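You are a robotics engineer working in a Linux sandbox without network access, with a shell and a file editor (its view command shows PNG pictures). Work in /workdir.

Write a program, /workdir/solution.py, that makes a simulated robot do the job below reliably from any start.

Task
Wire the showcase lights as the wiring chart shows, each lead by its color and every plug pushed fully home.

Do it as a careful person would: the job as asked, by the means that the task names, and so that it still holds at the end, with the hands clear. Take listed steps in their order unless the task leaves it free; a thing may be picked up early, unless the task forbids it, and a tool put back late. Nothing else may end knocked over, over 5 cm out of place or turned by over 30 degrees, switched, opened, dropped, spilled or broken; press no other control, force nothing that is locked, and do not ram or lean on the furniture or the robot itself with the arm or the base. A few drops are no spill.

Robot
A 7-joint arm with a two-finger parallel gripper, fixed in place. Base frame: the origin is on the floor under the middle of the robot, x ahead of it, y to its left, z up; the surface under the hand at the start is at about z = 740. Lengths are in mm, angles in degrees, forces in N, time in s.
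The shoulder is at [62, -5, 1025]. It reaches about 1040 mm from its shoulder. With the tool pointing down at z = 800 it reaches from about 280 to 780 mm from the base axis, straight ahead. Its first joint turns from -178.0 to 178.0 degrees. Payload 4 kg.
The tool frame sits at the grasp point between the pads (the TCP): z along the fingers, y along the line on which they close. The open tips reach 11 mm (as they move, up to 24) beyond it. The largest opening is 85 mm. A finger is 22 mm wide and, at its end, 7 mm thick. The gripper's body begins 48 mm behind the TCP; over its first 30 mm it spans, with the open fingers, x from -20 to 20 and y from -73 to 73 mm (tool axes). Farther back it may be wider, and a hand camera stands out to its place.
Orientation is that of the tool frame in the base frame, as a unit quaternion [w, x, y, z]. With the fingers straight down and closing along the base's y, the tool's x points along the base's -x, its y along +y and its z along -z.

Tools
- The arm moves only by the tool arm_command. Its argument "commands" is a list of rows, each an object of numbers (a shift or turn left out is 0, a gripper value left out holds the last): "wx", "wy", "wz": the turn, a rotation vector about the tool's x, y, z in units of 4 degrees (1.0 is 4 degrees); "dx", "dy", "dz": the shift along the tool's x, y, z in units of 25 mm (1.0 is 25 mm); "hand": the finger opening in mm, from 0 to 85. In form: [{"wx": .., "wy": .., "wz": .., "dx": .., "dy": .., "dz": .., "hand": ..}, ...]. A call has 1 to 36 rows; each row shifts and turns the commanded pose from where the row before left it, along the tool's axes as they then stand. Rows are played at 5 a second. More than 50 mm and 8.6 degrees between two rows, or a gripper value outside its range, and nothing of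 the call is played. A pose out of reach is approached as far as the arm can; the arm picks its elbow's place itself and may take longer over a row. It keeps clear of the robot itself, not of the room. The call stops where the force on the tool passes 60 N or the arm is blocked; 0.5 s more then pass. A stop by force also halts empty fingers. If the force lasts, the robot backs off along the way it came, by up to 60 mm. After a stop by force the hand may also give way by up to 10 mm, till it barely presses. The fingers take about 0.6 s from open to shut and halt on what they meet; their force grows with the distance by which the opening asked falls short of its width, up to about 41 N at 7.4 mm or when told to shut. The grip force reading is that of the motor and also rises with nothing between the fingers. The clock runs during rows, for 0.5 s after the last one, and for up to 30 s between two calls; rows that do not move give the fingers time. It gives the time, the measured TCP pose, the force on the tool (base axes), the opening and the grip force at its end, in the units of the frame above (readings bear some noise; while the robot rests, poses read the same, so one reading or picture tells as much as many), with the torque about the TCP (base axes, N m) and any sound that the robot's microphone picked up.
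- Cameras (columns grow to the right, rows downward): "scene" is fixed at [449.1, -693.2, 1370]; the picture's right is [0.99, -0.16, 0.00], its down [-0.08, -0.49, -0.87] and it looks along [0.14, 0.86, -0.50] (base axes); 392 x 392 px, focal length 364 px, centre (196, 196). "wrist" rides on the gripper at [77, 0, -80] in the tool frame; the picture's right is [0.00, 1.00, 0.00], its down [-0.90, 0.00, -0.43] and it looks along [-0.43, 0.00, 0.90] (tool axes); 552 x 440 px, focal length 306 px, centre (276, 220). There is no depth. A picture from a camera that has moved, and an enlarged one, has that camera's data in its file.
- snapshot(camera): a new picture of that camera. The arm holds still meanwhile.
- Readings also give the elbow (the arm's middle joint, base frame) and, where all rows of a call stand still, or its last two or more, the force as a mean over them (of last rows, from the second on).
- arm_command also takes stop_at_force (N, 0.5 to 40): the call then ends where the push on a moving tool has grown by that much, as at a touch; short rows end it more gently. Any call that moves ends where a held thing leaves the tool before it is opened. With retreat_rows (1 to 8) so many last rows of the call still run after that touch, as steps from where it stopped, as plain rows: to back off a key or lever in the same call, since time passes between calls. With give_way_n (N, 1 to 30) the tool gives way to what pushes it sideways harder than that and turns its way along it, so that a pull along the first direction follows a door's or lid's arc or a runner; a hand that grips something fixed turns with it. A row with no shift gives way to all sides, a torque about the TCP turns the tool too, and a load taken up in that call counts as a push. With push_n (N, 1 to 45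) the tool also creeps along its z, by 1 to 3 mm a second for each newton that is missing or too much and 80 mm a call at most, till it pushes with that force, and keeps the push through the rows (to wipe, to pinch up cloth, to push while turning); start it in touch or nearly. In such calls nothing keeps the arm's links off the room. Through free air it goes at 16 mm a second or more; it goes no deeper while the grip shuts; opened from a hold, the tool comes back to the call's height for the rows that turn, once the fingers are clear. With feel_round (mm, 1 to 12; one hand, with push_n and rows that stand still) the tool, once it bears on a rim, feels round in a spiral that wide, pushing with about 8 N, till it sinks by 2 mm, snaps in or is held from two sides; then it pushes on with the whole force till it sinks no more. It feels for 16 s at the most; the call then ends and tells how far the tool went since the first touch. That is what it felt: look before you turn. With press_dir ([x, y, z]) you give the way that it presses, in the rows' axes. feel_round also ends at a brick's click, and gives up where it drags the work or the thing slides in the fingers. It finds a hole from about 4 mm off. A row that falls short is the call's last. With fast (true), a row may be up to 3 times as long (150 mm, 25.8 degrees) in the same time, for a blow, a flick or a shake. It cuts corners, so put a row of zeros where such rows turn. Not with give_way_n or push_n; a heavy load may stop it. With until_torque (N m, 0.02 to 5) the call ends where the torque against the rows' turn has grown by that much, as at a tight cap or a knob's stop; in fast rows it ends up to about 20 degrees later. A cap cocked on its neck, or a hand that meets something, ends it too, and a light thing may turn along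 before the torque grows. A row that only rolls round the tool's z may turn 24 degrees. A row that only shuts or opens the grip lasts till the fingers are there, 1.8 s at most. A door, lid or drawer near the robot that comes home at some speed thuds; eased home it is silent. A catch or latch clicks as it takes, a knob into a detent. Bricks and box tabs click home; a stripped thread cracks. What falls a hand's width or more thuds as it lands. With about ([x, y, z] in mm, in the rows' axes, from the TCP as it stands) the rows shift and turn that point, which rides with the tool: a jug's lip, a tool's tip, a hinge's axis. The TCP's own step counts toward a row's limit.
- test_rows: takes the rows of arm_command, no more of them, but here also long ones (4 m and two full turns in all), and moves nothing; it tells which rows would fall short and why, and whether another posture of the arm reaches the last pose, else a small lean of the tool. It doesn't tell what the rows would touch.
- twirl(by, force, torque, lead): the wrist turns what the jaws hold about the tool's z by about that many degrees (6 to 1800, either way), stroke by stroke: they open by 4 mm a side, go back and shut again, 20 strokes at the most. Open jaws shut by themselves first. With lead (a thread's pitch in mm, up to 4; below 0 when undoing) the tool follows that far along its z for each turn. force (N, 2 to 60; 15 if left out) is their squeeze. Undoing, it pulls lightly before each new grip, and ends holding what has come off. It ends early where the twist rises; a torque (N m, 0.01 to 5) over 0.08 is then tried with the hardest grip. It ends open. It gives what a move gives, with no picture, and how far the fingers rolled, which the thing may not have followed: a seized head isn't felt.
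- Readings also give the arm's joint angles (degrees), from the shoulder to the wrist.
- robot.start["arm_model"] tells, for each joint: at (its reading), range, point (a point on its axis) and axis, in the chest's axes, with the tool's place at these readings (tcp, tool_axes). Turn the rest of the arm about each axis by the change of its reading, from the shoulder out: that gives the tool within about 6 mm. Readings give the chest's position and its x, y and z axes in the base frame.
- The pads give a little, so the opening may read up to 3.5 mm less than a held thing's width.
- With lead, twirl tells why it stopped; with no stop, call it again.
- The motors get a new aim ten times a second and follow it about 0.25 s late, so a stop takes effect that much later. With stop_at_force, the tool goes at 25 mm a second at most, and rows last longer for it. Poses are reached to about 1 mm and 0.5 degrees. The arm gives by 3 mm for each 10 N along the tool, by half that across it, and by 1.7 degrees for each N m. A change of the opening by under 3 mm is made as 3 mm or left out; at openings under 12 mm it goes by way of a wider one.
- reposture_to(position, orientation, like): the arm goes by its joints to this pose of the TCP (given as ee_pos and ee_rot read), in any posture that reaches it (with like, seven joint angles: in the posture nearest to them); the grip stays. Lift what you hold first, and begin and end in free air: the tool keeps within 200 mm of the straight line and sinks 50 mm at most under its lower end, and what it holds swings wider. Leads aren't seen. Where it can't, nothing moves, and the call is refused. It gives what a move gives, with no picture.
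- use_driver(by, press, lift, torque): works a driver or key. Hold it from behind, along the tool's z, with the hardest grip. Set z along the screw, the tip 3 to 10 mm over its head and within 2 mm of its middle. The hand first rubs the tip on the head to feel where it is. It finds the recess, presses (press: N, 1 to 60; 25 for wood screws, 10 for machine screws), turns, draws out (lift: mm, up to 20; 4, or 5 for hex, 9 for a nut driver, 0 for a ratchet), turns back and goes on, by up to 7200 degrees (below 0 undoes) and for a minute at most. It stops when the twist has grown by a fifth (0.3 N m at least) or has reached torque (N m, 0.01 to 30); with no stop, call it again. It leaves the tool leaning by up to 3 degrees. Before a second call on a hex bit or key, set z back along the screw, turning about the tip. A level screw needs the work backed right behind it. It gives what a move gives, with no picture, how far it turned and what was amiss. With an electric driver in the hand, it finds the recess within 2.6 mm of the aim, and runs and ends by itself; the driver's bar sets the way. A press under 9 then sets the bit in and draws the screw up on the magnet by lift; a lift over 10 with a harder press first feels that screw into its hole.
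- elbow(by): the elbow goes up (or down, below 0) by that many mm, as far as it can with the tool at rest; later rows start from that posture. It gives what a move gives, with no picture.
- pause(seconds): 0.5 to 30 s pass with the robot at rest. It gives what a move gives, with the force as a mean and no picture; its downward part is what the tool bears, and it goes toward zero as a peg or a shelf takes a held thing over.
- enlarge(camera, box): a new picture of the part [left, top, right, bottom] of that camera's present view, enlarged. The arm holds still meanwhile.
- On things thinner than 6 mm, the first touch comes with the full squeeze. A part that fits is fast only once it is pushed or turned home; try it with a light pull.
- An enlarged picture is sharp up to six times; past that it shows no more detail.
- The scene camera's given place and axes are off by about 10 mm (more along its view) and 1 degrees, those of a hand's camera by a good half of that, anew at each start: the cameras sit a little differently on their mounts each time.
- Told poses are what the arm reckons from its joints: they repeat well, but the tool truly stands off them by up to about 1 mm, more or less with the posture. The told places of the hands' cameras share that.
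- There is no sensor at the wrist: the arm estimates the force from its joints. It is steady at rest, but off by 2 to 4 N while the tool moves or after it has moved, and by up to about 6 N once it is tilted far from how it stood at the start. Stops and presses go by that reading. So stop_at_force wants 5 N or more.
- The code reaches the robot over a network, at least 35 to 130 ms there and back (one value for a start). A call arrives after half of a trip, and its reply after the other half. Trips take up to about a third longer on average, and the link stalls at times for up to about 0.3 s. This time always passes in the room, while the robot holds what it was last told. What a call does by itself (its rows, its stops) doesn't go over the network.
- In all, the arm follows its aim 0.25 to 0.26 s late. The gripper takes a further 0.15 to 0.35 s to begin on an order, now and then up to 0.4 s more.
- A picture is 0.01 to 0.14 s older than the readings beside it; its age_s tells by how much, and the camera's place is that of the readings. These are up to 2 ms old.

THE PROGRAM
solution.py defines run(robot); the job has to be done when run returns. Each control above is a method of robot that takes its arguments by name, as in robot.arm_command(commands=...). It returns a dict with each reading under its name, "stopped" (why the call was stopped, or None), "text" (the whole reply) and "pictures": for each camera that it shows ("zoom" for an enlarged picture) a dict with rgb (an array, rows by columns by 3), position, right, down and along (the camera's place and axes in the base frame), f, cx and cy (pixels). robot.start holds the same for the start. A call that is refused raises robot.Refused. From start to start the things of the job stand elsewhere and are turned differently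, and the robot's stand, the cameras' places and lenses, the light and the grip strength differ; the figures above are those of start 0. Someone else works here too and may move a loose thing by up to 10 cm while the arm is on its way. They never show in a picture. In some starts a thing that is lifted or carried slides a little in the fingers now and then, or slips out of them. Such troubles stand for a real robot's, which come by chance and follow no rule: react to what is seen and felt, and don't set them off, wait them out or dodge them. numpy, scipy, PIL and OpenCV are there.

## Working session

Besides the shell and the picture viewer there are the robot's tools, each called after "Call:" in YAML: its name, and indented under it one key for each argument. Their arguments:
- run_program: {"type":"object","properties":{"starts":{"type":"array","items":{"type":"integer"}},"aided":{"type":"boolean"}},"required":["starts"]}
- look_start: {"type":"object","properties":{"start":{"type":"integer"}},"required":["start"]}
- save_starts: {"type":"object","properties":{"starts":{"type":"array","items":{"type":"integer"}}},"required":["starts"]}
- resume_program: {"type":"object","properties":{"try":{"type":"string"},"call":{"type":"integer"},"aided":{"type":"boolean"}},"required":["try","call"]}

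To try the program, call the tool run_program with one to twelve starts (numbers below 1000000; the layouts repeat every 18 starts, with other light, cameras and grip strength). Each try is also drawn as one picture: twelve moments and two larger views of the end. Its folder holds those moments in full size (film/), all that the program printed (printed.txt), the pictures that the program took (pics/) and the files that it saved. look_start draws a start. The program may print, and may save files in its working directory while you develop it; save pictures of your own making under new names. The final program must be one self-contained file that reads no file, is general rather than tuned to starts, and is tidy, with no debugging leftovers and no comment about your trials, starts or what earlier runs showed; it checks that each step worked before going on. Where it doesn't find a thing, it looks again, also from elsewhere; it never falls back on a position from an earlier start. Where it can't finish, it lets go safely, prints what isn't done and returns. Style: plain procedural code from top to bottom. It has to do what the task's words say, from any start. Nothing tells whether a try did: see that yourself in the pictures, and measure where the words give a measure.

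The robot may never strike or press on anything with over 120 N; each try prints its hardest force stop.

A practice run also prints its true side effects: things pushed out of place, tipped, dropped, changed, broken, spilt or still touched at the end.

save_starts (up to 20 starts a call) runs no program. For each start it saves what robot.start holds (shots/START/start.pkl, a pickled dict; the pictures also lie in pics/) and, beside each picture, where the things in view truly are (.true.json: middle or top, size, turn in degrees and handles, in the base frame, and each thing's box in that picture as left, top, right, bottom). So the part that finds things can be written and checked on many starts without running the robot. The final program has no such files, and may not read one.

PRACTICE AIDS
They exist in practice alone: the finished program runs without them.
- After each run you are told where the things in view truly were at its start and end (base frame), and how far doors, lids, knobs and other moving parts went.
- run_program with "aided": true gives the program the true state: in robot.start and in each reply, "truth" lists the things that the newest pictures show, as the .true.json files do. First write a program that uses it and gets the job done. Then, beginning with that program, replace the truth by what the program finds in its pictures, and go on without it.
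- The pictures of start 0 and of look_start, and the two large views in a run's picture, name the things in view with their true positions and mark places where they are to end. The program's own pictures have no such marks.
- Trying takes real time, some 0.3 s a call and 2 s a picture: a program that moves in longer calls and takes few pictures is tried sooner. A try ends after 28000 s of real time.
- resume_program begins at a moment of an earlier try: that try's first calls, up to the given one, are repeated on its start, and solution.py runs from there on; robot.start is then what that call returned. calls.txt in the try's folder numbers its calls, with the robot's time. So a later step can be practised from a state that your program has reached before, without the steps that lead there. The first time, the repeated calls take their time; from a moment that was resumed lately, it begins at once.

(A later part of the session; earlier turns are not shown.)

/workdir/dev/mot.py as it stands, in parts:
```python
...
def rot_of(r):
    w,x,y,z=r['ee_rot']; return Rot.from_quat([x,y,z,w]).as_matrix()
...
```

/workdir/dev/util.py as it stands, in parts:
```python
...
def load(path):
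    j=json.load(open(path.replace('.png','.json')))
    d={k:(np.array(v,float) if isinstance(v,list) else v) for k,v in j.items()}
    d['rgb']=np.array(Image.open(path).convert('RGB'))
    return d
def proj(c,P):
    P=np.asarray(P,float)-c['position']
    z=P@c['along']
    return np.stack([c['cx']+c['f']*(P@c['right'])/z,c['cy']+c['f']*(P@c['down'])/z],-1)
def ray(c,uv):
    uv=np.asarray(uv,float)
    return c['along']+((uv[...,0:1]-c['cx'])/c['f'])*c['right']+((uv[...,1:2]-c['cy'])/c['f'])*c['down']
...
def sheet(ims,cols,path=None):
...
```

Call:
run_program:
  starts: [5,23]
  aided: true

```text
start 5: the program ran to its end; ended at 49 s after 62 calls; force stops 0; side effects: none; picture: runs/004_start5/film.png
truly, at the start (base frame, mm): red lead middle [341.0, -113.0, 744.0]; red plug middle [445.0, -127.0, 746.0], turned -115.0 degrees; red plug middle [418.0, -185.0, 746.0], turned -115.0 degrees; blue lead middle [307.0, -284.0, 745.0]; blue plug middle [405.0, -247.0, 746.0], turned -87.0 degrees; blue plug middle [408.0, -312.0, 746.0], turned -87.0 degrees; yellow lead middle [338.0, -347.0, 744.0]; yellow plug middle [439.0, -369.0, 746.0], turned -120.0 degrees; yellow plug middle [408.0, -425.0, 746.0], turned -120.0 degrees; green lead middle [322.0, -552.0, 744.0]; green plug middle [401.0, -484.0, 746.0], turned -67.0 degrees; green plug middle [426.0, -544.0, 746.0], turned -67.0 degrees; sensor lead middle [346.0, 56.0, 743.0]; black plug middle [447.0, -3.0, 746.0], turned -82.0 degrees
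truly, at the end (base frame, mm): red lead middle [341.0, -113.0, 744.0]; red plug middle [445.0, -127.0, 746.0], turned -115.0 degrees; red plug middle [418.0, -185.0, 746.0], turned -115.0 degrees; blue lead middle [307.0, -284.0, 745.0]; yellow lead middle [338.0, -347.0, 744.0]; yellow plug middle [408.0, -425.0, 746.0], turned -120.0 degrees; green lead middle [322.0, -552.0, 744.0]; green plug middle [401.0, -484.0, 746.0], turned -67.0 degrees; green plug middle [426.0, -544.0, 746.0], turned -67.0 degrees; sensor lead middle [346.0, 56.0, 743.0]; black plug middle [447.0, -3.0, 746.0], turned -82.0 degrees; wiring chart middle [759.0, -206.0, 873.0], turned -110.0 degrees
13.9, -7.1, 128.6, -4.5, 28.6, -153.1] t 22.6 []
go [450. -50. 870.] err [0.3 1.6 0.7] [-0.02 -0.07 -0.11] None F [-0.2, -0.1, -1.9] w 85.3 J [-20.8, 16.7, -11.8, 135.7, -18.2, 3.3, -151.7] t 23.9 []
go [ 470. -100.  840.] err [ 0.4 -0.4  0. ] [-0.02  0.01 -0.22] None F [0.4, -0.2, 0.1] w 85.3 J [-42.1, 28.3, -24.1, 123.7, -8.1, 15.2, -130.2] t 25.2 []
go [ 470. -200.  840.] err [-1.  -0.1 -0.1] [0.1  0.12 0.15] None F [-0.1, 2.0, -0.4] w 85.3 J [-61.6, 36.5, -27.7, 111.1, -15.5, 30.1, -130.1] t 26.7 []
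go [ 470. -250.  860.] err [ 0.5 -0.1 -0.1] [-0.11 -0.24 -0.02] None F [0.1, -0.4, -1.0] w 85.3 J [-51.7, 34.8, -21.2, 99.7, 4.0, 43.0, -118.3] t 28.5 []
go [ 480. -340.  830.] err [-0.5 -0.3 -0.6] [0.   0.08 0.  ] None F [1.3, -0.6, -1.6] w 85.3 J [-59.6, 39.5, -18.5, 100.9, -6.2, 27.3, -128.2] t 30.1 []
go [ 450. -330.  870.] err [-0.5  0.3  0.7] [ 0.2  -0.02  0.14] None F [1.0, -1.3, -0.5] w 85.3 J [-57.0, 28.6, -13.7, 113.7, -14.9, 16.2, -140.5] t 31.3 []
go [ 450. -330.  900.] err [0.8 0.6 0.3] [-0.16 -0.08 -0.31] None F [2.9, -0.3, -1.6] w 85.3 J [-62.1, 24.3, -21.4, 123.3, -4.9, -0.7, -124.1] t 32.9 []
go [ 450. -400.  860.] err [0.5 0.2 0.1] [-0.28 -0.17  0.12] None F [-1.1, 1.9, -0.1] w 85.3 J [-81.2, 52.9, -42.6, 79.2, 9.1, 56.0, -97.6] t 34.7 []
go [ 470. -450.  840.] err [-0.5 -0.9  0.3] [ 0.5  -0.18  0.12] None F [0.8, 1.9, -0.7] w 85.3 J [-75.7, 48.2, -30.4, 86.6, 2.6, 34.7, -124.9] t 36.5 []
go [ 480. -560.  830.] err [ 0.5  0.  -1.2] [-0.47 -0.11 -0.33] None F [1.7, 0.3, -2.1] w 85.3 J [-72.6, 53.0, -24.9, 77.6, 9.5, 27.4, -122.5] t 37.8 []
go [ 460. -500.  850.] err [-0.2  1.   0.7] [ 0.38 -0.19  0.32] None F [1.1, -0.3, -2.2] w 85.3 J [-64.1, 42.9, -12.7, 88.9, -4.4, 26.1, -150.4] t 39.4 []
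go [ 430. -560.  900.] err [ 0.9 -0.5 -0.3] [ 0.02  0.02 -0.18] None F [0.1, 0.0, -1.2] w 85.3 J [-78.9, 59.9, -33.3, 47.6, 3.8, 73.2, -99.2] t 41.6 []
go [ 400. -330.  950.] err [-0.4  0.   0.2] [-0.09 -0.07  0.14] None F [1.9, -2.1, -1.3] w 85.3 J [-86.3, 24.6, -38.8, 106.8, -7.3, 38.1, -122.8] t 43.9 []
go [ 400. -150.  950.] err [0.2 0.3 0.2] [0.02 0.04 0.11] None F [-0.1, 0.0, -0.3] w 85.3 J [-78.7, 6.8, -46.2, 128.1, -18.9, 27.3, -131.2] t 45.9 []
go [ 500. -100.  820.] err [-0.6 -0.1 -0.8] [-0.21  0.07  0.14] None F [0.8, -1.2, -1.2] w 85.3 J [-18.6, 30.5, -3.6, 118.7, -8.3, 16.8, -156.6] t 47.8 []
go [500. -30. 820.] err [-0.4 -0.1  0.3] [ 0.21 -0.06 -0.14] None F [-0.4, 0.4, -1.1] w 85.3 J [1.4, 29.1, 8.2, 121.5, -19.8, 15.5, -156.2] t 48.9 []

start 23: the program ran to its end; ended at 51 s after 62 calls; force stops 0; side effects: none; picture: runs/004_start23/film.png
truly, at the start (base frame, mm): red lead middle [341.0, -113.0, 744.0]; red plug middle [445.0, -127.0, 746.0], turned -115.0 degrees; red plug middle [418.0, -185.0, 746.0], turned -115.0 degrees; blue lead middle [307.0, -284.0, 745.0]; blue plug middle [405.0, -247.0, 746.0], turned -87.0 degrees; blue plug middle [408.0, -312.0, 746.0], turned -87.0 degrees; yellow lead middle [338.0, -347.0, 744.0]; yellow plug middle [439.0, -369.0, 746.0], turned -120.0 degrees; yellow plug middle [408.0, -425.0, 746.0], turned -120.0 degrees; green lead middle [322.0, -552.0, 744.0]; green plug middle [401.0, -484.0, 746.0], turned -67.0 degrees; green plug middle [426.0, -544.0, 746.0], turned -67.0 degrees; sensor lead middle [346.0, 56.0, 743.0]; black plug middle [447.0, -3.0, 746.0], turned -82.0 degrees
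truly, at the end (base frame, mm): red lead middle [341.0, -113.0, 744.0]; red plug middle [445.0, -127.0, 746.0], turned -115.0 degrees; blue lead middle [307.0, -284.0, 745.0]; blue plug middle [405.0, -247.0, 746.0], turned -87.0 degrees; blue plug middle [408.0, -312.0, 746.0], turned -87.0 degrees; yellow lead middle [338.0, -347.0, 744.0]; yellow plug middle [439.0, -369.0, 746.0], turned -120.0 degrees; yellow plug middle [408.0, -425.0, 746.0], turned -120.0 degrees; green lead middle [322.0, -552.0, 744.0]; green plug middle [401.0, -484.0, 746.0], turned -67.0 degrees; green plug middle [426.0, -544.0, 746.0], turned -67.0 degrees; sensor lead middle [346.0, 56.0, 743.0]; black plug middle [447.0, -3.0, 746.0], turned -82.0 degrees; wiring chart middle [759.0, -206.0, 873.0], turned -110.0 degrees
.8, 28.5, -153.9] t 23.9 []
go [450. -50. 870.] err [ 0.3  0.6 -0.8] [ 0.17  0.04 -0.27] None F [-0.6, 0.4, -2.4] w 85.2 J [-19.9, 17.0, -11.0, 135.7, -15.0, 3.1, -155.0] t 25.2 []
go [ 470. -100.  840.] err [ 0.6 -0.7  0.4] [-0.17  0.32 -0.08] None F [0.1, -1.1, -1.9] w 85.2 J [-42.9, 28.5, -25.3, 123.3, -5.1, 15.7, -133.3] t 26.6 []
go [ 470. -200.  840.] err [-0.3  0.1  0.4] [-0.15 -0.34  0.14] None F [0.1, -2.6, -1.2] w 85.2 J [-62.2, 36.6, -28.4, 111.4, -16.0, 29.6, -129.4] t 27.9 []
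go [ 470. -250.  860.] err [-0.4  0.  -0.2] [ 0.2   0.32 -0.27] None F [-0.1, -1.7, -2.9] w 85.2 J [-52.1, 34.9, -22.4, 99.8, 5.7, 43.0, -119.7] t 29.7 []
go [ 480. -340.  830.] err [-0.1 -0.5 -0.5] [-0.3   0.08  0.29] None F [-1.4, -1.0, -1.7] w 85.2 J [-59.4, 39.5, -18.1, 100.6, -6.8, 27.8, -127.9] t 31.5 []
go [ 450. -330.  870.] err [-0.7  0.5  0.5] [ 0.15 -0.13  0.03] None F [0.4, 0.1, -2.4] w 85.2 J [-57.8, 28.7, -14.7, 113.8, -13.3, 15.9, -141.7] t 32.7 []
go [ 450. -330.  900.] err [1.1 0.9 0.4] [ 0.22 -0.19 -0.28] None F [0.7, 0.1, -2.7] w 85.2 J [-61.1, 24.2, -20.5, 123.6, -3.2, -1.4, -126.3] t 34.4 []
go [ 450. -400.  860.] err [-0.6 -1.3 -0.6] [-0.17 -0.26 -0.05] None F [-0.5, 0.1, -2.0] w 85.2 J [-81.7, 53.2, -43.3, 79.2, 9.7, 55.9, -97.8] t 36.2 []
go [ 470. -450.  840.] err [ 0.   1.  -0.4] [0.19 0.04 0.31] None F [-0.2, 0.1, -2.0] w 85.2 J [-75.8, 48.5, -31.0, 86.5, 3.4, 35.0, -125.8] t 38.0 []
go [ 480. -560.  830.] err [-0.2 -0.6  0. ] [-0.27  0.25 -0.41] None F [0.7, 0.8, -1.9] w 85.2 J [-72.5, 52.9, -24.9, 77.6, 10.2, 27.6, -123.1] t 39.4 []
go [ 460. -500.  850.] err [-0.2  0.6  0.2] [ 0.03 -0.21  0.4 ] None F [-1.4, -0.1, -1.7] w 85.2 J [-65.5, 43.3, -14.6, 88.6, -2.5, 26.3, -151.6] t 41.0 []
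go [ 430. -560.  900.] err [ 1.1 -0.1  0.3] [-0.18 -0.13 -0.14] None F [-0.1, -0.9, -1.5] w 85.2 J [-79.2, 60.3, -34.9, 47.2, 5.2, 73.7, -99.8] t 43.2 []
go [ 400. -330.  950.] err [-0.5 -0.1 -1.7] [ 0.22  0.18 -0.05] None F [-0.1, 0.1, -1.9] w 85.2 J [-87.0, 25.0, -40.1, 107.1, -5.6, 37.4, -124.1] t 45.4 []
go [ 400. -150.  950.] err [ 0.  -0.1  0.5] [ 0.05 -0.18  0.22] None F [-1.6, 1.2, -2.6] w 85.2 J [-81.3, 7.1, -48.9, 128.2, -18.3, 27.0, -131.8] t 47.4 []
go [ 500. -100.  820.] err [ 0.4  0.6 -0.5] [ 0.21  0.18 -0.14] None F [0.5, -0.4, -1.5] w 85.2 J [-18.3, 30.5, -3.8, 118.5, -6.4, 16.8, -158.7] t 49.3 []
go [500. -30. 820.] err [-0.9 -0.2  1.3] [-0.23 -0.06  0.03] None F [-1.2, -0.5, -1.9] w 85.2 J [0.3, 29.0, 7.3, 121.4, -19.4, 15.7, -156.3] t 50.5 []
```

```bash
cd /workdir; head -11 runs/004_start5/printed.txt | cut -c1-200; python3 -c "
import sys,glob,pickle; sys.path.insert(0,'dev')
from util import *
log=pickle.load(open('runs/004_start5/log.pkl','rb'))
print(log[0].keys(), log[0].get('truth',[None])[:2])
ims=[list(r['pictures'].values())[0]['rgb'] for r in log]
g=lambda i:(255*(i/255.)**0.6).astype(np.uint8)
sheet([g(ims[i]) for i in (0,1,2,9,10,11,12,13,14)],3,'view/a.png')
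"
```

```text
go [ 350. -330.  900.] err [ 0.2  0.3 -0.3] [-0.11  0.   -0.11] None F [1.7, 0.0, 0.7] w 85.3 J [-48.0, 26.8, 1.1, 100.6, -0.7, 52.6, -130.5] t 1.3 []
go [ 400. -560.  880.] err [-1.2 -1.3  0.3] [-0.23 -0.11 -0.11] None F [1.2, -0.7, -1.8] w 85.3 J [-58.2, 56.1, 2.6, 46.6, -2.4, 77.5, -119.8] t 3.5 []
go [ 380. -250.  900.] err [ 1.8  0.7 -0.8] [0.34 0.23 0.34] None F [2.3, 0.3, -0.8] w 85.3 J [-36.9, 23.3, 1.0, 106.8, 0.0, 49.9, -142.6] t 6.2 []
go [ 350. -100.  880.] err [-0.3  0.4  0.2] [ 0.11  0.02 -0.07] None F [1.7, -0.3, -2.4] w 85.3 J [-26.4, 14.9, -8.8, 125.7, 3.8, 39.5, -140.0] t 8.0 []
go [400. 120. 880.] err [-0.5 -0.3  0.2] [0.03 0.25 0.01] None F [1.2, -0.9, -0.9] w 85.3 J [9.7, 21.1, -12.4, 116.2, 6.6, 43.5, -166.1] t 10.2 []
go [400. 120. 880.] err [0.9 0.2 0.1] [ 0.01 -0.36  0.01] None F [1.6, -1.0, -0.1] w 60.1 J [9.2, 20.9, -12.6, 116.5, 6.3, 42.9, -165.6] t 12.6 []
go [400. 120. 880.] err [-0.1 -0.1  0.1] [-0.25  0.03  0.01] None F [1.8, 0.2, -0.2] w 40.0 J [9.1, 21.1, -12.6, 116.2, 6.1, 43.4, -165.4] t 15.0 []
go [400. 120. 880.] err [ 0.1 -0.1  0. ] [ 0.04 -0.11  0.12] None F [1.2, 0.2, -0.1] w 25.9 J [9.6, 21.0, -12.4, 116.4, 6.5, 43.1, -166.1] t 17.5 []
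go [400. 120. 880.] err [ 0.1 -0.2  0. ] [ 0.15 -0.07  0.01] None F [1.2, 0.1, -0.2] w 13.3 J [9.6, 21.0, -12.4, 116.4, 6.6, 43.1, -166.0] t 19.9 []
go [400.   0. 880.] err [-0.1 -1.  -0.1] [0.01 0.09 0.11] None F [1.8, 0.2, -1.0] w 85.3 J [-10.0, 13.9, -7.1, 128.6, -4.5, 28.6, -153.1] t 22.6 []
go [450. -50. 870.] err [0.3 1.6 0.7] [-0.02 -0.07 -0.11] None F [-0.2, -0.1, -1.9] w 85.3 J [-20.8, 16.7, -11.8, 135.7, -18.2, 3.3, -151.7] t 23.9 []
dict_keys(['stopped', 'text', 'taken', 'truth', 'pictures', '_pose']) [{'name': 'red lead', 'centre': [341.0, -113.0, 744.0], 'corners': [[280.0, -108.0, 742.0], [398.0, -175.0, 746.0], [425.0, -117.0, 746.0], [298.0, -70.0, 742.0]], 'top_z': 747.0}, {'name': 'red plug', 'centre': [445.0, -127.0, 746.0], 'size': [13.0, 13.0, 48.0], 'yaw': -115.0, 'tilt': 90, 'foot_top_z': [740.0, 753.0]}]
```

View /workdir/view/a.png

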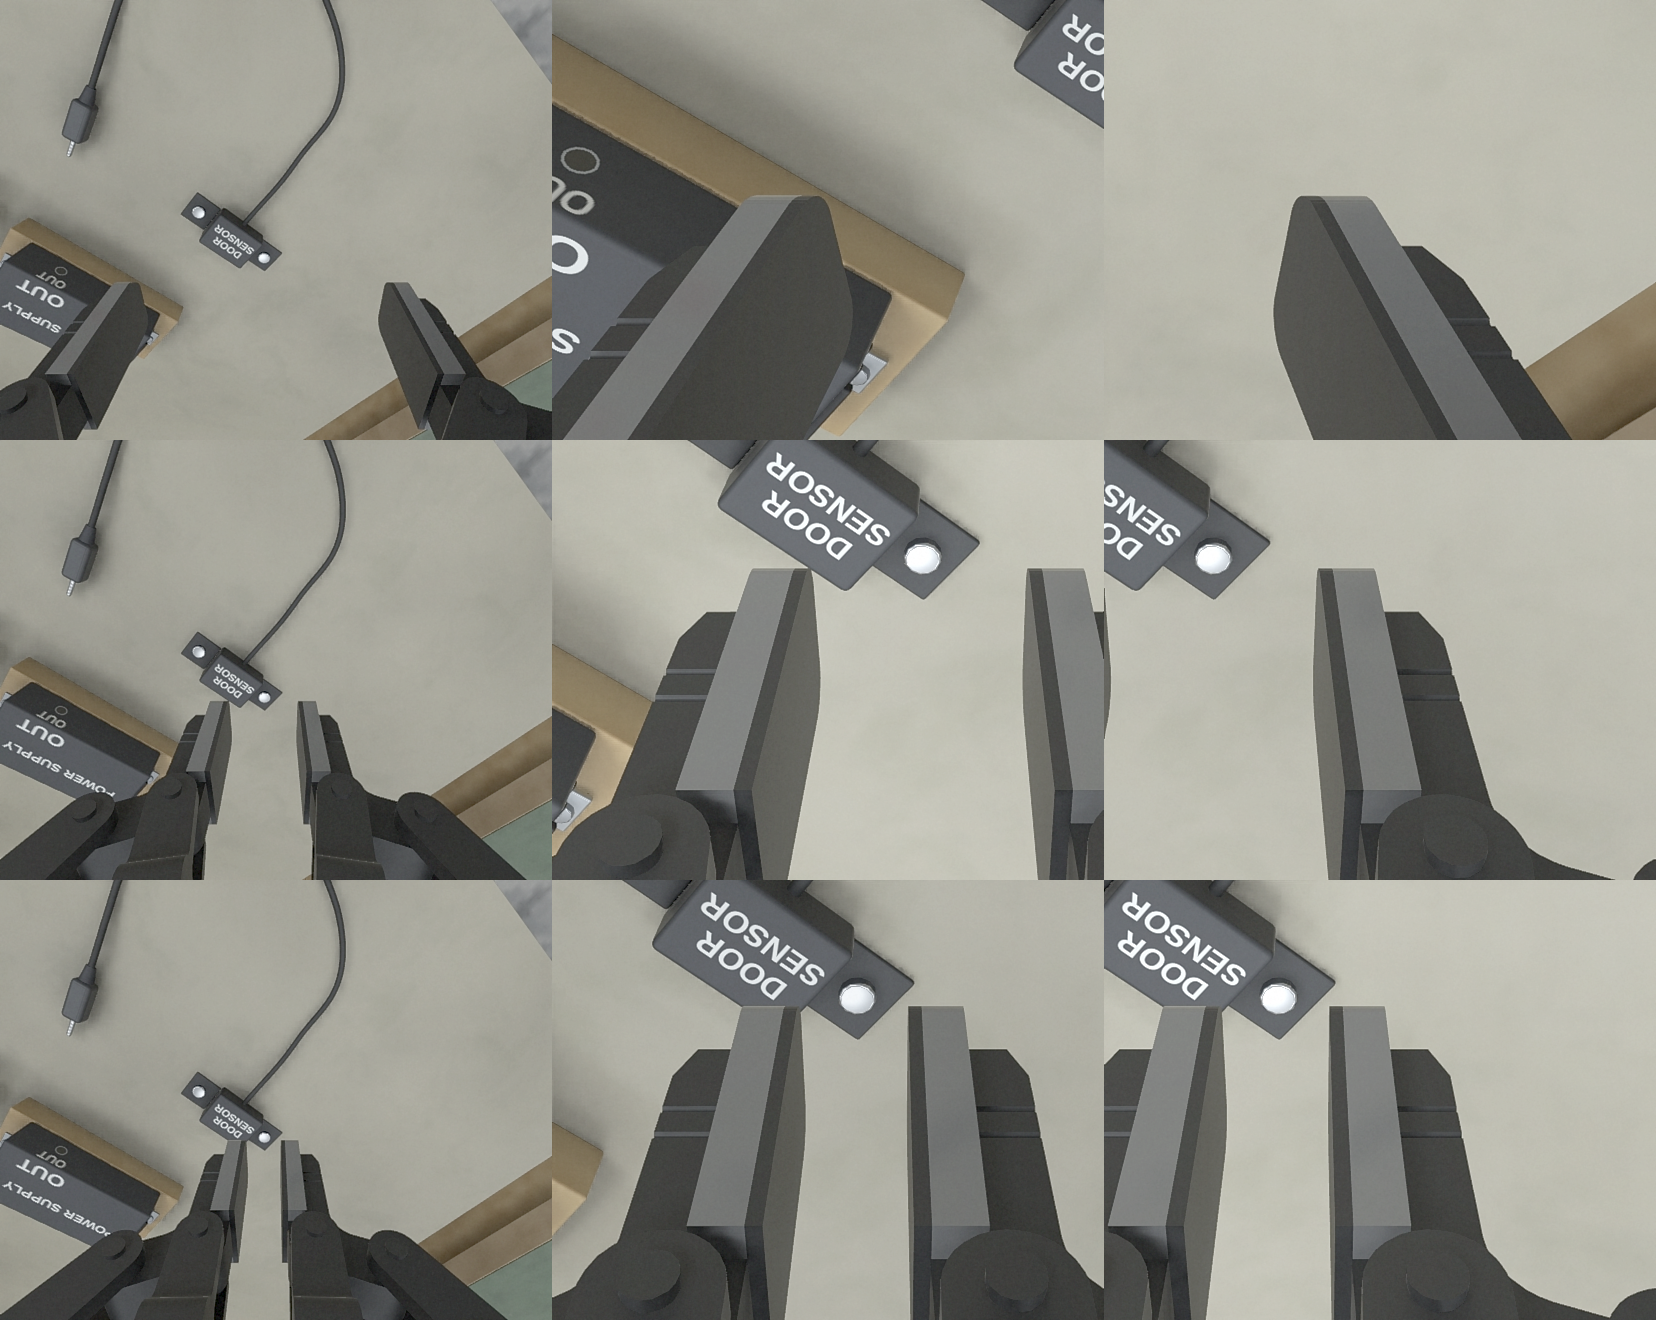

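```bash
cd /workdir; cat > dev/t1.py <<'EOF'
import sys,glob,pickle; sys.path.insert(0,'dev')
from util import *
def tri(obs):
    A=np.zeros((3,3));b=np.zeros(3)
    for c,uv in obs:
        r=ray(c,uv);r/=np.linalg.norm(r);M=np.eye(3)-np.outer(r,r);A+=M;b+=M@c['position']
    return np.linalg.solve(A,b)
L=lambda n:load(f'runs/003_start5/pics/{n:03d}_wrist.png')
for nm,a,b in [('A',(7,(289,297)),(3,(284,309))),('B',(7,(204,297)),(3,(233,309))),('IN',(7,(376,297)),(3,(335,309)))]:
    print(nm,tri([(L(a[0]),a[1]),(L(b[0]),b[1])]).round(1))
def onx(c,uv,x):
    r=ray(c,uv); return c['position']+r*(x-c['position'][0])/r[0]
for n,uvs in [(12,[(308,237),(243,237),(177,237),(451,237)]),(5,[(170,238),(29,238)]),(26,[(263,240),(125,240)])]:
    print([onx(L(n),uv,545).round(1) for uv in uvs])
EOF
python3 dev/t1.py
```

```text
A [ 535.9 -322.6  776. ]
B [ 536.1 -366.4  775.6]
IN [ 535.9 -278.4  776.1]
[array([545. , -73.3, 767.3]), array([ 545. , -125.7,  767.1]), array([ 545., -179.,  767.]), array([545. ,  42.4, 767.6])]
[array([ 545. , -416.4,  765.8]), array([ 545. , -531. ,  765.4])]
[array([ 545. , -520.9,  766.5]), array([ 545. , -631.4,  766. ])]
```

```bash
cd /workdir; cat > dev/t2.py <<'EOF'
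import sys,glob,pickle; sys.path.insert(0,'dev')
from util import *
def face(c,P,u,half=(12,12),res=0.1):
    U,W=np.meshgrid(np.arange(-half[0],half[0]+1e-6,res),np.arange(half[1],-half[1]-1e-6,-res))
    Q=P+U[...,None]*u+W[...,None]*np.array([0,0,1.])
    uv=proj(c,Q).astype(np.float32)-0.5
    return cv2.remap(c['rgb'],uv[...,0],uv[...,1],cv2.INTER_CUBIC)
Z=lambda n:load(f'runs/003_start5/pics/{n:03d}_zoom.png')
u=np.array([0,-1.,0])
ims=[]
for n,y in [(8,-322.6),(15,-75),(15,-124),(22,40),(29,-520),(36,-630)]:
    im=face(Z(n),np.array([536,y,776.]),u,res=0.06)
    ims.append((255*(im/255.)**0.6).astype(np.uint8))
sheet(ims,3,'view/a.png')
EOF
python3 dev/t2.py
```

```text
(no output)
```

View /workdir/view/a.png

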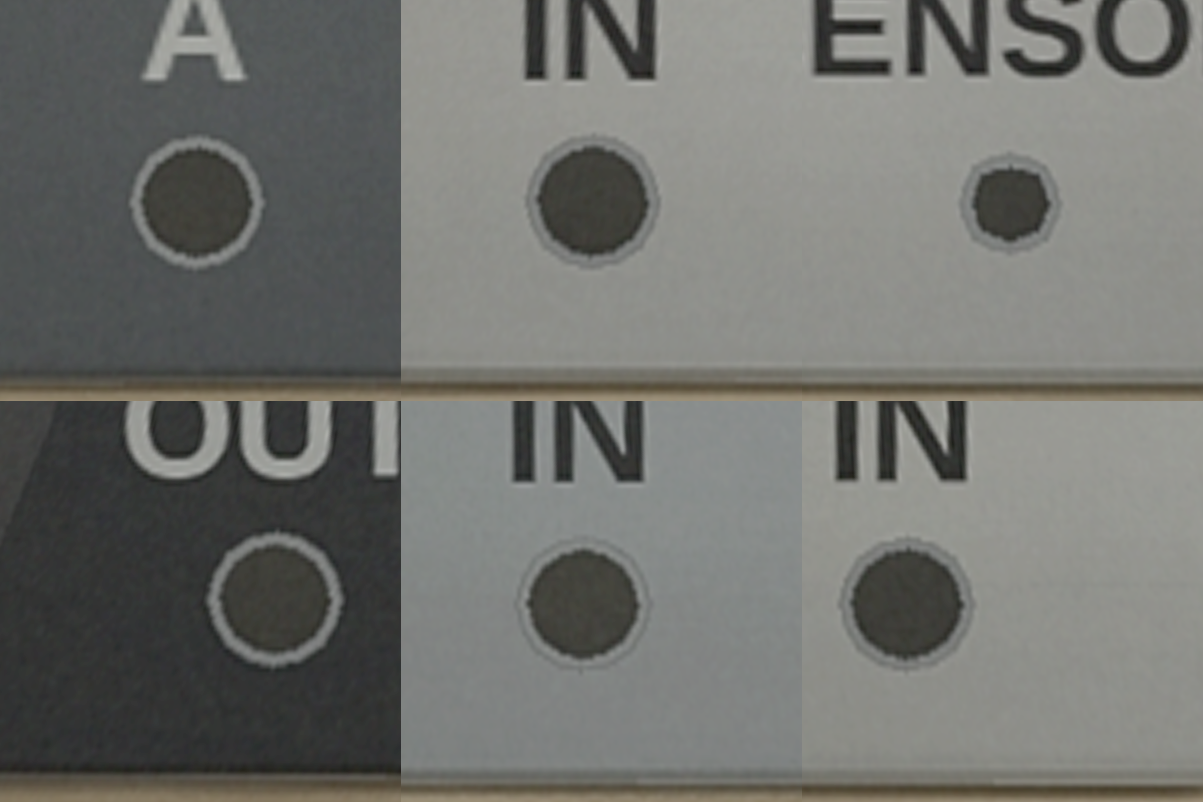

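```bash
cd /workdir; cat > dev/t3.py <<'EOF'
import sys,glob,pickle; sys.path.insert(0,'dev')
from util import *
from scipy.spatial.transform import Rotation as Rot
from scipy.optimize import least_squares
np.set_printoptions(suppress=True,linewidth=160)
def face(c,P,u,half=(12,12),res=0.1):
    U,W=np.meshgrid(np.arange(-half[0],half[0]+1e-6,res),np.arange(half[1],-half[1]-1e-6,-res))
    Q=P+U[...,None]*u+W[...,None]*np.array([0,0,1.])
    uv=proj(c,Q).astype(np.float32)-0.5
    return cv2.remap(c['rgb'].mean(2).astype(np.float32),uv[...,0],uv[...,1],cv2.INTER_CUBIC)
def templ(r,lev,res,blur):
    n=int(round(6/res)); Y,X=np.mgrid[-n:n+1,-n:n+1]*res; d=np.hypot(X,Y)
    s=lambda e:np.clip((d-e)/res+.5,0,1)
    T=27+(88-27)*s(r)+(lev-88)*s(r+.7)
    return cv2.GaussianBlur(T.astype(np.float32),(0,0),blur/res,borderType=cv2.BORDER_REPLICATE)
def find(c,P,u,r,lev,win=6):
    res=.2
    im=face(c,P,u,(win+6,win+6),res)
    px=np.linalg.norm(P-c['position'])/c['f']
    M=cv2.matchTemplate(im,templ(r,lev,res,max(.15,.6*px)),cv2.TM_CCOEFF_NORMED)
    i,j=np.unravel_index(M.argmax(),M.shape)
    if not(0<i<M.shape[0]-1 and 0<j<M.shape[1]-1): return None,0
    di=.5*(M[i-1,j]-M[i+1,j])/(M[i-1,j]-2*M[i,j]+M[i+1,j]);dj=.5*(M[i,j-1]-M[i,j+1])/(M[i,j-1]-2*M[i,j]+M[i,j+1])
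    Q=P+u*((j+dj)*res-win)+np.array([0,0,1.])*(win-(i+di)*res)
    return proj(c,Q),M[i,j]
def fix(c,x):
    A=np.stack([c['right'],c['down'],c['along']],1)
    B=A@Rot.from_rotvec(np.radians(x[3:6])).as_matrix()
    return dict(c,position=c['position']+A@x[:3],right=B[:,0],down=B[:,1],along=B[:,2])
YS=[36,-74.5,-124.5,-174.5,-278.4,-322.6,-366.4,-410,-520.5,-629.5]
LEV=[15,98,98,98,36,36,36,36,88,100];RR=[3.3,3.3,2.2]+[3.3]*7
if __name__=='__main__':
  for run in ('004_start5','004_start23'):
    log=pickle.load(open(f'runs/{run}/log.pkl','rb'))
    cams=[r['pictures']['wrist'] for r in log[15:]]
    S=np.array([[536,y,776.] for y in YS]);x=np.zeros(6)
    for it in range(3):
        obs=[]
        for k,c in enumerate(cams):
            cc=fix(c,x)
            for s in range(10):
                uv=proj(cc,S[s])
                if not(20<uv[0]<530 and 20<uv[1]<420):continue
                uv,sc=find(cc,S[s],np.array([0,-1.,0]),RR[s],LEV[s],win=(9,4,3)[it])
                if sc>0.7: obs.append((k,s,uv,sc))
        def res(p):
            cs=[fix(c,p[:6]) for c in cams];SS=p[6:36].reshape(10,3);D=p[36:].reshape(-1,3)
            return np.concatenate([(proj(cs[k],SS[s]-D[k])-uv)/.15 for k,s,uv,_ in obs]+[p[:3]/5,p[3:6]/.5,p[36:]/.3])
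        o=least_squares(res,np.r_[x,S.ravel(),np.zeros(3*len(cams))],loss='soft_l1')
        x=o.x[:6];S=o.x[6:36].reshape(10,3)
        print(len(obs),'x',x.round(2),'rms px',np.sqrt(np.mean(o.fun[:2*len(obs)]**2))*.15,'minscore',np.round(np.percentile([o_[3] for o_ in obs],[0,10,50]),2))
    print(S.round(2).T,np.diff(S[:,1]).round(2)); print('pose dev rms',o.x[36:].reshape(-1,3).std(0))
    print('sd',np.sqrt(np.diag(np.linalg.inv(o.jac.T@o.jac)))[:9].round(2))
    pickle.dump((x,S),open(f'runs/{run}/cal.pkl','wb'))
EOF
python3 dev/t3.py
```

```text
72 x [ 4.73 -0.94  5.81 -0.86  0.01 -0.13] rms px 0.041989071163341544 minscore [0.77 0.87 0.92]
75 x [ 4.76 -0.79  5.67 -0.86  0.02 -0.12] rms px 0.04561858962550328 minscore [0.77 0.88 0.93]
75 x [ 4.77 -0.8   5.67 -0.86  0.02 -0.12] rms px 0.045201403447441404 minscore [0.77 0.87 0.92]
[[ 540.98  540.98  540.92  540.93  540.79  540.75  540.83  540.71  540.72  540.58]
 [  40.85  -69.35 -119.44 -169.49 -273.61 -317.61 -361.61 -405.62 -514.66 -619.65]
 [ 772.64  772.69  772.73  772.75  772.89  772.89  772.85  772.92  772.91  773.05]] [-110.2   -50.09  -50.05 -104.13  -43.99  -44.    -44.01 -109.04 -104.99]
pose dev rms [0.18577882 0.29277356 0.15622727]
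sd [0.36 0.57 0.5  0.03 0.05 0.03 0.55 0.46 0.74]
38 x [-5.1   0.77 -2.3  -0.2   0.02  0.32] rms px 0.030183358987355406 minscore [0.79 0.86 0.91]
69 x [-5.14  0.64 -2.08 -0.18  0.01  0.35] rms px 0.043629153708112094 minscore [0.8  0.87 0.93]
69 x [-5.15  0.63 -2.08 -0.18  0.01  0.35] rms px 0.04386039295188219 minscore [0.81 0.88 0.93]
[[ 541.31  541.36  541.4   541.52  541.69  541.79  541.75  541.87  541.99  518.92]
 [  39.45  -70.55 -120.52 -170.5  -274.49 -318.48 -362.47 -406.46 -515.44 -606.04]
 [ 772.44  772.42  772.41  772.37  772.36  772.32  772.36  772.32  772.33  789.79]] [-110.    -49.97  -49.97 -104.    -43.99  -43.98  -43.99 -108.98  -90.6 ]
pose dev rms [0.1585124  0.16879293 0.20443105]Traceback (most recent call last):
  File "/workdir/dev/t3.py", line 53, in <module>
    print('sd',np.sqrt(np.diag(np.linalg.inv(o.jac.T@o.jac)))[:9].round(2))
                               ~~~~~~~~~~~~~^^^^^^^^^^^^^^^
    ainv = _umath_linalg.inv(a, signature=signature)
    raise LinAlgError("Singular matrix")
numpy.linalg.LinAlgError: Singular matrix
```

```bash
cd /workdir; cat > dev/t4.py <<'EOF'
import sys,glob,pickle; sys.path.insert(0,'dev')
from t3 import *
from mot import rot_of
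for s in range(0,18,3):
    d=pickle.load(open(f'shots/{s}/start.pkl','rb'));c=d['pictures']['wrist'];R=rot_of(d)
    print(s,(R.T@(c['position']-d['ee_pos'])).round(2),(R.T@c['along']).round(4),(R.T@c['right']).round(4))
for run in ('004_start5','004_start23'):
    log=pickle.load(open(f'runs/{run}/log.pkl','rb'))
    A=[]
    for r in log:
        c=list(r['pictures'].values())[0];R=rot_of(r['_pose'])
        A.append(np.r_[R.T@(c['position']-r['_pose']['ee_pos']),R.T@c['along'],R.T@c['right']])
    A=np.array(A);print(A.mean(0).round(4),A.std(0).round(4)); print(A[:15:3,:3].round(2))
EOF
python3 dev/t4.py
```

```text
0 [ 77.36   0.3  -81.65] [-0.4299  0.0002  0.9028] [-0.0019  1.     -0.0011]
3 [ 76.56   0.34 -81.35] [-0.4316 -0.0002  0.902 ] [0.0005 1.     0.0005]
6 [ 77.4   0.8 -81.5] [-0.4301 -0.0017  0.9029] [-0.0016  1.      0.0011]
9 [ 76.94   0.51 -81.95] [-0.4301  0.0008  0.9028] [ 0.0003  1.     -0.0007]
12 [ 77.8   0.2 -81.7] [-0.43    0.0001  0.9028] [-0.0002  1.     -0.0002]
15 [ 77.5   0.4 -81.7] [-0.431  -0.0003  0.9023] [0.0004 1.     0.0005]
[ 76.9399   0.5988 -82.0199  -0.431    0.0003   0.9023  -0.0016   1.      -0.0011] [0.3067 0.2992 0.1807 0.0012 0.001  0.0006 0.001  0.     0.001 ]
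[[ 76.8    0.63 -81.76]
 [ 77.4    0.6  -82.19]
 [ 77.23   0.76 -82.16]
 [ 77.15   0.68 -82.05]
 [ 77.14   0.75 -81.99]]
[ 76.9018  -0.6806 -81.2416  -0.4317   0.0006   0.902    0.0004   1.      -0.0004] [0.6922 0.2866 0.2471 0.0012 0.0009 0.0006 0.001  0.     0.0008]
[[ 78.    -1.17 -81.2 ]
 [ 77.38  -0.61 -81.58]
 [ 77.49  -0.57 -81.38]
 [ 77.31  -0.89 -81.45]
 [ 77.41  -0.54 -81.15]]
```

```bash
cd /workdir; cat > dev/t5.py <<'EOF'
import sys,glob,pickle; sys.path.insert(0,'dev')
from t3 import *
from mot import rot_of
for s in range(0,18):
    d=pickle.load(open(f'shots/{s}/start.pkl','rb'));c=d['pictures']['wrist'];R=np.array(d['arm_model']['tool_axes']).T
    print(s,(R.T@(c['position']-d['ee_pos'])).round(2),(R.T@c['along']).round(4),(R.T@c['right']).round(4), (np.array(d['arm_model']['tcp'])+d['chest position']-d['ee_pos']).round(1))
al=np.array([-.4305,0,.9026]);ri=np.array([0,1.,0]);K=np.stack([ri,np.cross(al,ri),al],1)
ims=[]
for run in ('004_start5','004_start23'):
    log=pickle.load(open(f'runs/{run}/log.pkl','rb'));x,S=pickle.load(open(f'runs/{run}/cal.pkl','rb'))
    for k,w,sg in ((1,85.3,-1),(2,85.3,1),(10,26,-1),(11,26,1)):
        c=log[k]['pictures']['zoom']
        c=fix(dict(c,position=np.array([77.2,0,-81.8]),right=K[:,0],down=K[:,1],along=K[:,2]),x)
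        X,Z=np.meshgrid(np.arange(-20,20,.1),np.arange(-15,30,.1))
        uv=proj(c,np.stack([X,X*0+sg*w/2,Z],-1)).astype(np.float32)-.5
        im=cv2.remap(c['rgb'],uv[...,0],uv[...,1],cv2.INTER_CUBIC);im=(255*(im/255.)**0.6).astype(np.uint8)
        for xx in (-11,11): cv2.line(im,(int((xx+20)*10),0),(int((xx+20)*10),450),(255,0,0))
        for zz in (0,11,23): cv2.line(im,(0,int((zz+15)*10)),(400,int((zz+15)*10)),(0,255,0))
        ims.append(im)
sheet(ims,4,'view/a.png')
EOF
python3 dev/t5.py
```

```text
0 [ 77.38   0.27 -81.63] [-0.4301  0.0003  0.9028] [-0.0013  1.     -0.0009] [ 0.2 -0.2  0. ]
1 [ 75.91  -0.12 -81.99] [-0.4303  0.0007  0.9027] [-0.0002  1.     -0.0008] [-0.2  0.1  0. ]
2 [ 76.95  -0.83 -81.95] [-0.43   -0.      0.9029] [-0.0003  1.     -0.0001] [ 0.  -0.2  0. ]
3 [ 76.48   0.33 -81.42] [-0.4307 -0.0002  0.9025] [0.0006 1.     0.0005] [-0.2  0.  -0.1]
4 [ 76.19  -0.12 -81.7 ] [-0.4306 -0.0008  0.9026] [-0.0003  1.      0.0007] [0.1 0.  0.1]
5 [ 77.64   0.6  -81.85] [-0.4304  0.0004  0.9027] [-0.0012  1.     -0.0012] [-0.1 -0.1  0.1]
6 [ 77.39   0.78 -81.51] [-0.43   -0.0015  0.9029] [-0.0014  1.      0.001 ] [ 0.1  0.1 -0.1]
7 [ 76.12   0.42 -81.68] [-0.4302 -0.0003  0.9027] [-0.0011  1.     -0.0002] [ 0.2  0.1 -0.1]
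8 [ 77.18   0.85 -81.52] [-0.4304 -0.0012  0.9027] [-0.0018  1.      0.0004] [-0.1  0.1 -0.4]
9 [ 76.96   0.56 -81.93] [-0.4304  0.0003  0.9026] [ 0.0001  1.     -0.0003] [0.  0.  0.2]
10 [ 76.67   0.32 -81.42] [-0.4303 -0.      0.9027] [-0.0001  1.     -0.0001] [-0.2 -0.2 -0.2]
11 [ 76.25   0.86 -81.55] [-0.4306 -0.0001  0.9026] [0.0017 1.     0.001 ] [0.1 0.1 0. ]
12 [ 77.82   0.21 -81.68] [-0.4302  0.0001  0.9027] [-0.0003  1.     -0.0002] [ 0.  -0.1 -0.2]
13 [ 76.6   -0.56 -81.2 ] [-0.4309 -0.0018  0.9024] [-0.0001  1.      0.0019] [ 0.3 -0.1 -0.1]
14 [ 77.12   0.57 -81.28] [-0.4311 -0.0015  0.9023] [0.0004 1.     0.0018] [-0.3  0.1 -0. ]
15 [ 77.43   0.4  -81.76] [-0.4303 -0.0003  0.9026] [0.0003 1.     0.0004] [ 0.1 -0.3 -0.1]
16 [ 75.99  -0.11 -81.12] [-0.4306 -0.0013  0.9025] [0.0001 1.     0.0015] [ 0.1 -0.2  0. ]
17 [ 76.24  -0.21 -81.36] [-0.4293  0.0003  0.9032] [0.0008 1.     0.    ] [-0.1 -0.1  0.1]Traceback (most recent call last):
  File "/workdir/dev/t5.py", line 10, in <module>
    log=pickle.load(open(f'runs/{run}/log.pkl','rb'));x,S=pickle.load(open(f'runs/{run}/cal.pkl','rb'))
                                                                      ~~~~^^^^^^^^^^^^^^^^^^^^^^^^^^^^
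FileNotFoundError: [Errno 2] No such file or directory: 'runs/004_start23/cal.pkl'
```

View /workdir/view/a.png

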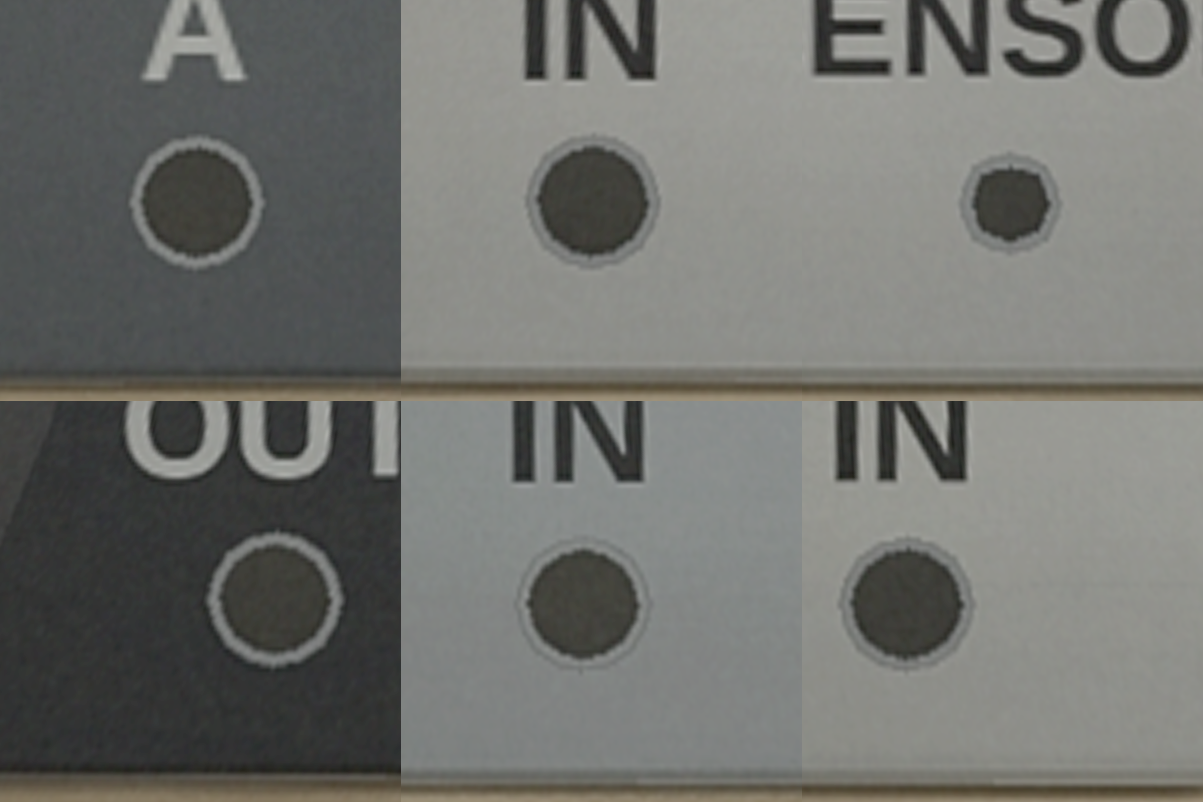

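```bash
cd /workdir; sed -i "s/np.linalg.inv(o.jac.T@o.jac)/np.linalg.pinv(o.jac.T@o.jac)/; s/-520.5,-629.5/-520.5,-625.5/" dev/t3.py; python3 dev/t3.py | tail -5; python3 dev/t5.py >/dev/null
```

```text
[[ 541.31  541.36  541.4   541.52  541.69  541.79  541.75  541.87  541.99  505.6 ]
 [  39.45  -70.55 -120.52 -170.5  -274.49 -318.48 -362.47 -406.46 -515.44 -605.51]
 [ 772.44  772.42  772.41  772.37  772.36  772.32  772.36  772.32  772.33  753.82]] [-110.    -49.97  -49.97 -104.    -43.99  -43.98  -43.99 -108.98  -90.07]
pose dev rms [0.15850988 0.16879246 0.20443786]
sd [0.39 0.5  0.47 0.04 0.05 0.04 0.59 0.46 0.74]
```

View /workdir/view/a.png

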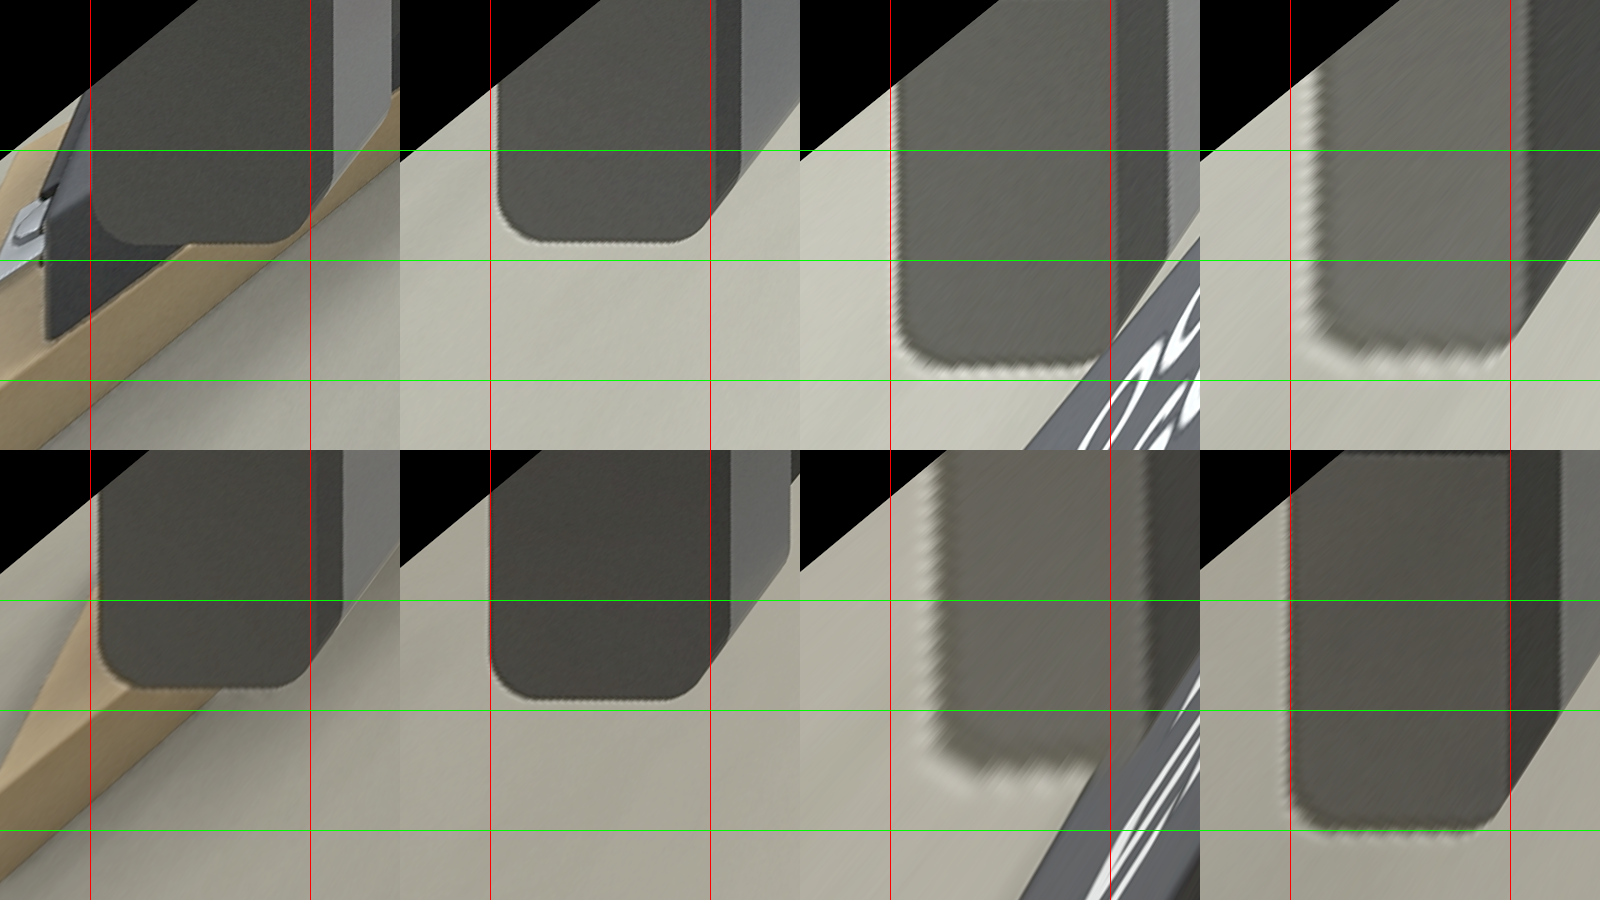

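```bash
cd /workdir; cat > dev/t6.py <<'EOF'
import sys,glob,pickle; sys.path.insert(0,'dev')
from t3 import *
x,S=pickle.load(open(f'runs/004_start5/cal.pkl','rb'))
ims=[]
log=pickle.load(open(f'runs/004_start5/log.pkl','rb'))
for c,o,yaw in ((load('runs/003_start5/pics/042_zoom.png'),(445,-127),-25),(load('runs/003_start5/pics/021_wrist.png'),(447,-3),8),(load('runs/003_start5/pics/007_wrist.png'),(439,-369),-30)):
  for z in (746.5,):
    im=top(fix(c,x),z,o,np.radians(yaw),(-20,20),(-40,40),0.1)
    im=(255*(im/255.)**0.7).astype(np.uint8)
    for v in range(-40,40,5): cv2.line(im,(0,int((40-v)*10)),(60,int((40-v)*10)),(255,255,0)); cv2.putText(im,str(v),(2,int((40-v)*10)),0,0.4,(255,255,0))
    for u in (-6.5,0,6.5): cv2.line(im,(int((u+20)*10),0),(int((u+20)*10),60),(255,255,0))
    ims.append(im); print(fix(c,x)['position'])
c=fix(load('runs/003_start5/pics/042_zoom.png'),x)
im=top(c,753,(445,-127),np.radians(-25),(-20,20),(-40,40),0.1);ims.append(im)
sheet(ims,4,'view/a.png')
EOF
python3 dev/t6.py
```

```text
[378.56248029 -90.2803554  877.54257874]
[408.00900513   5.05036109 863.86896119]
[ 407.51132133 -324.43213617  863.88657594]
```

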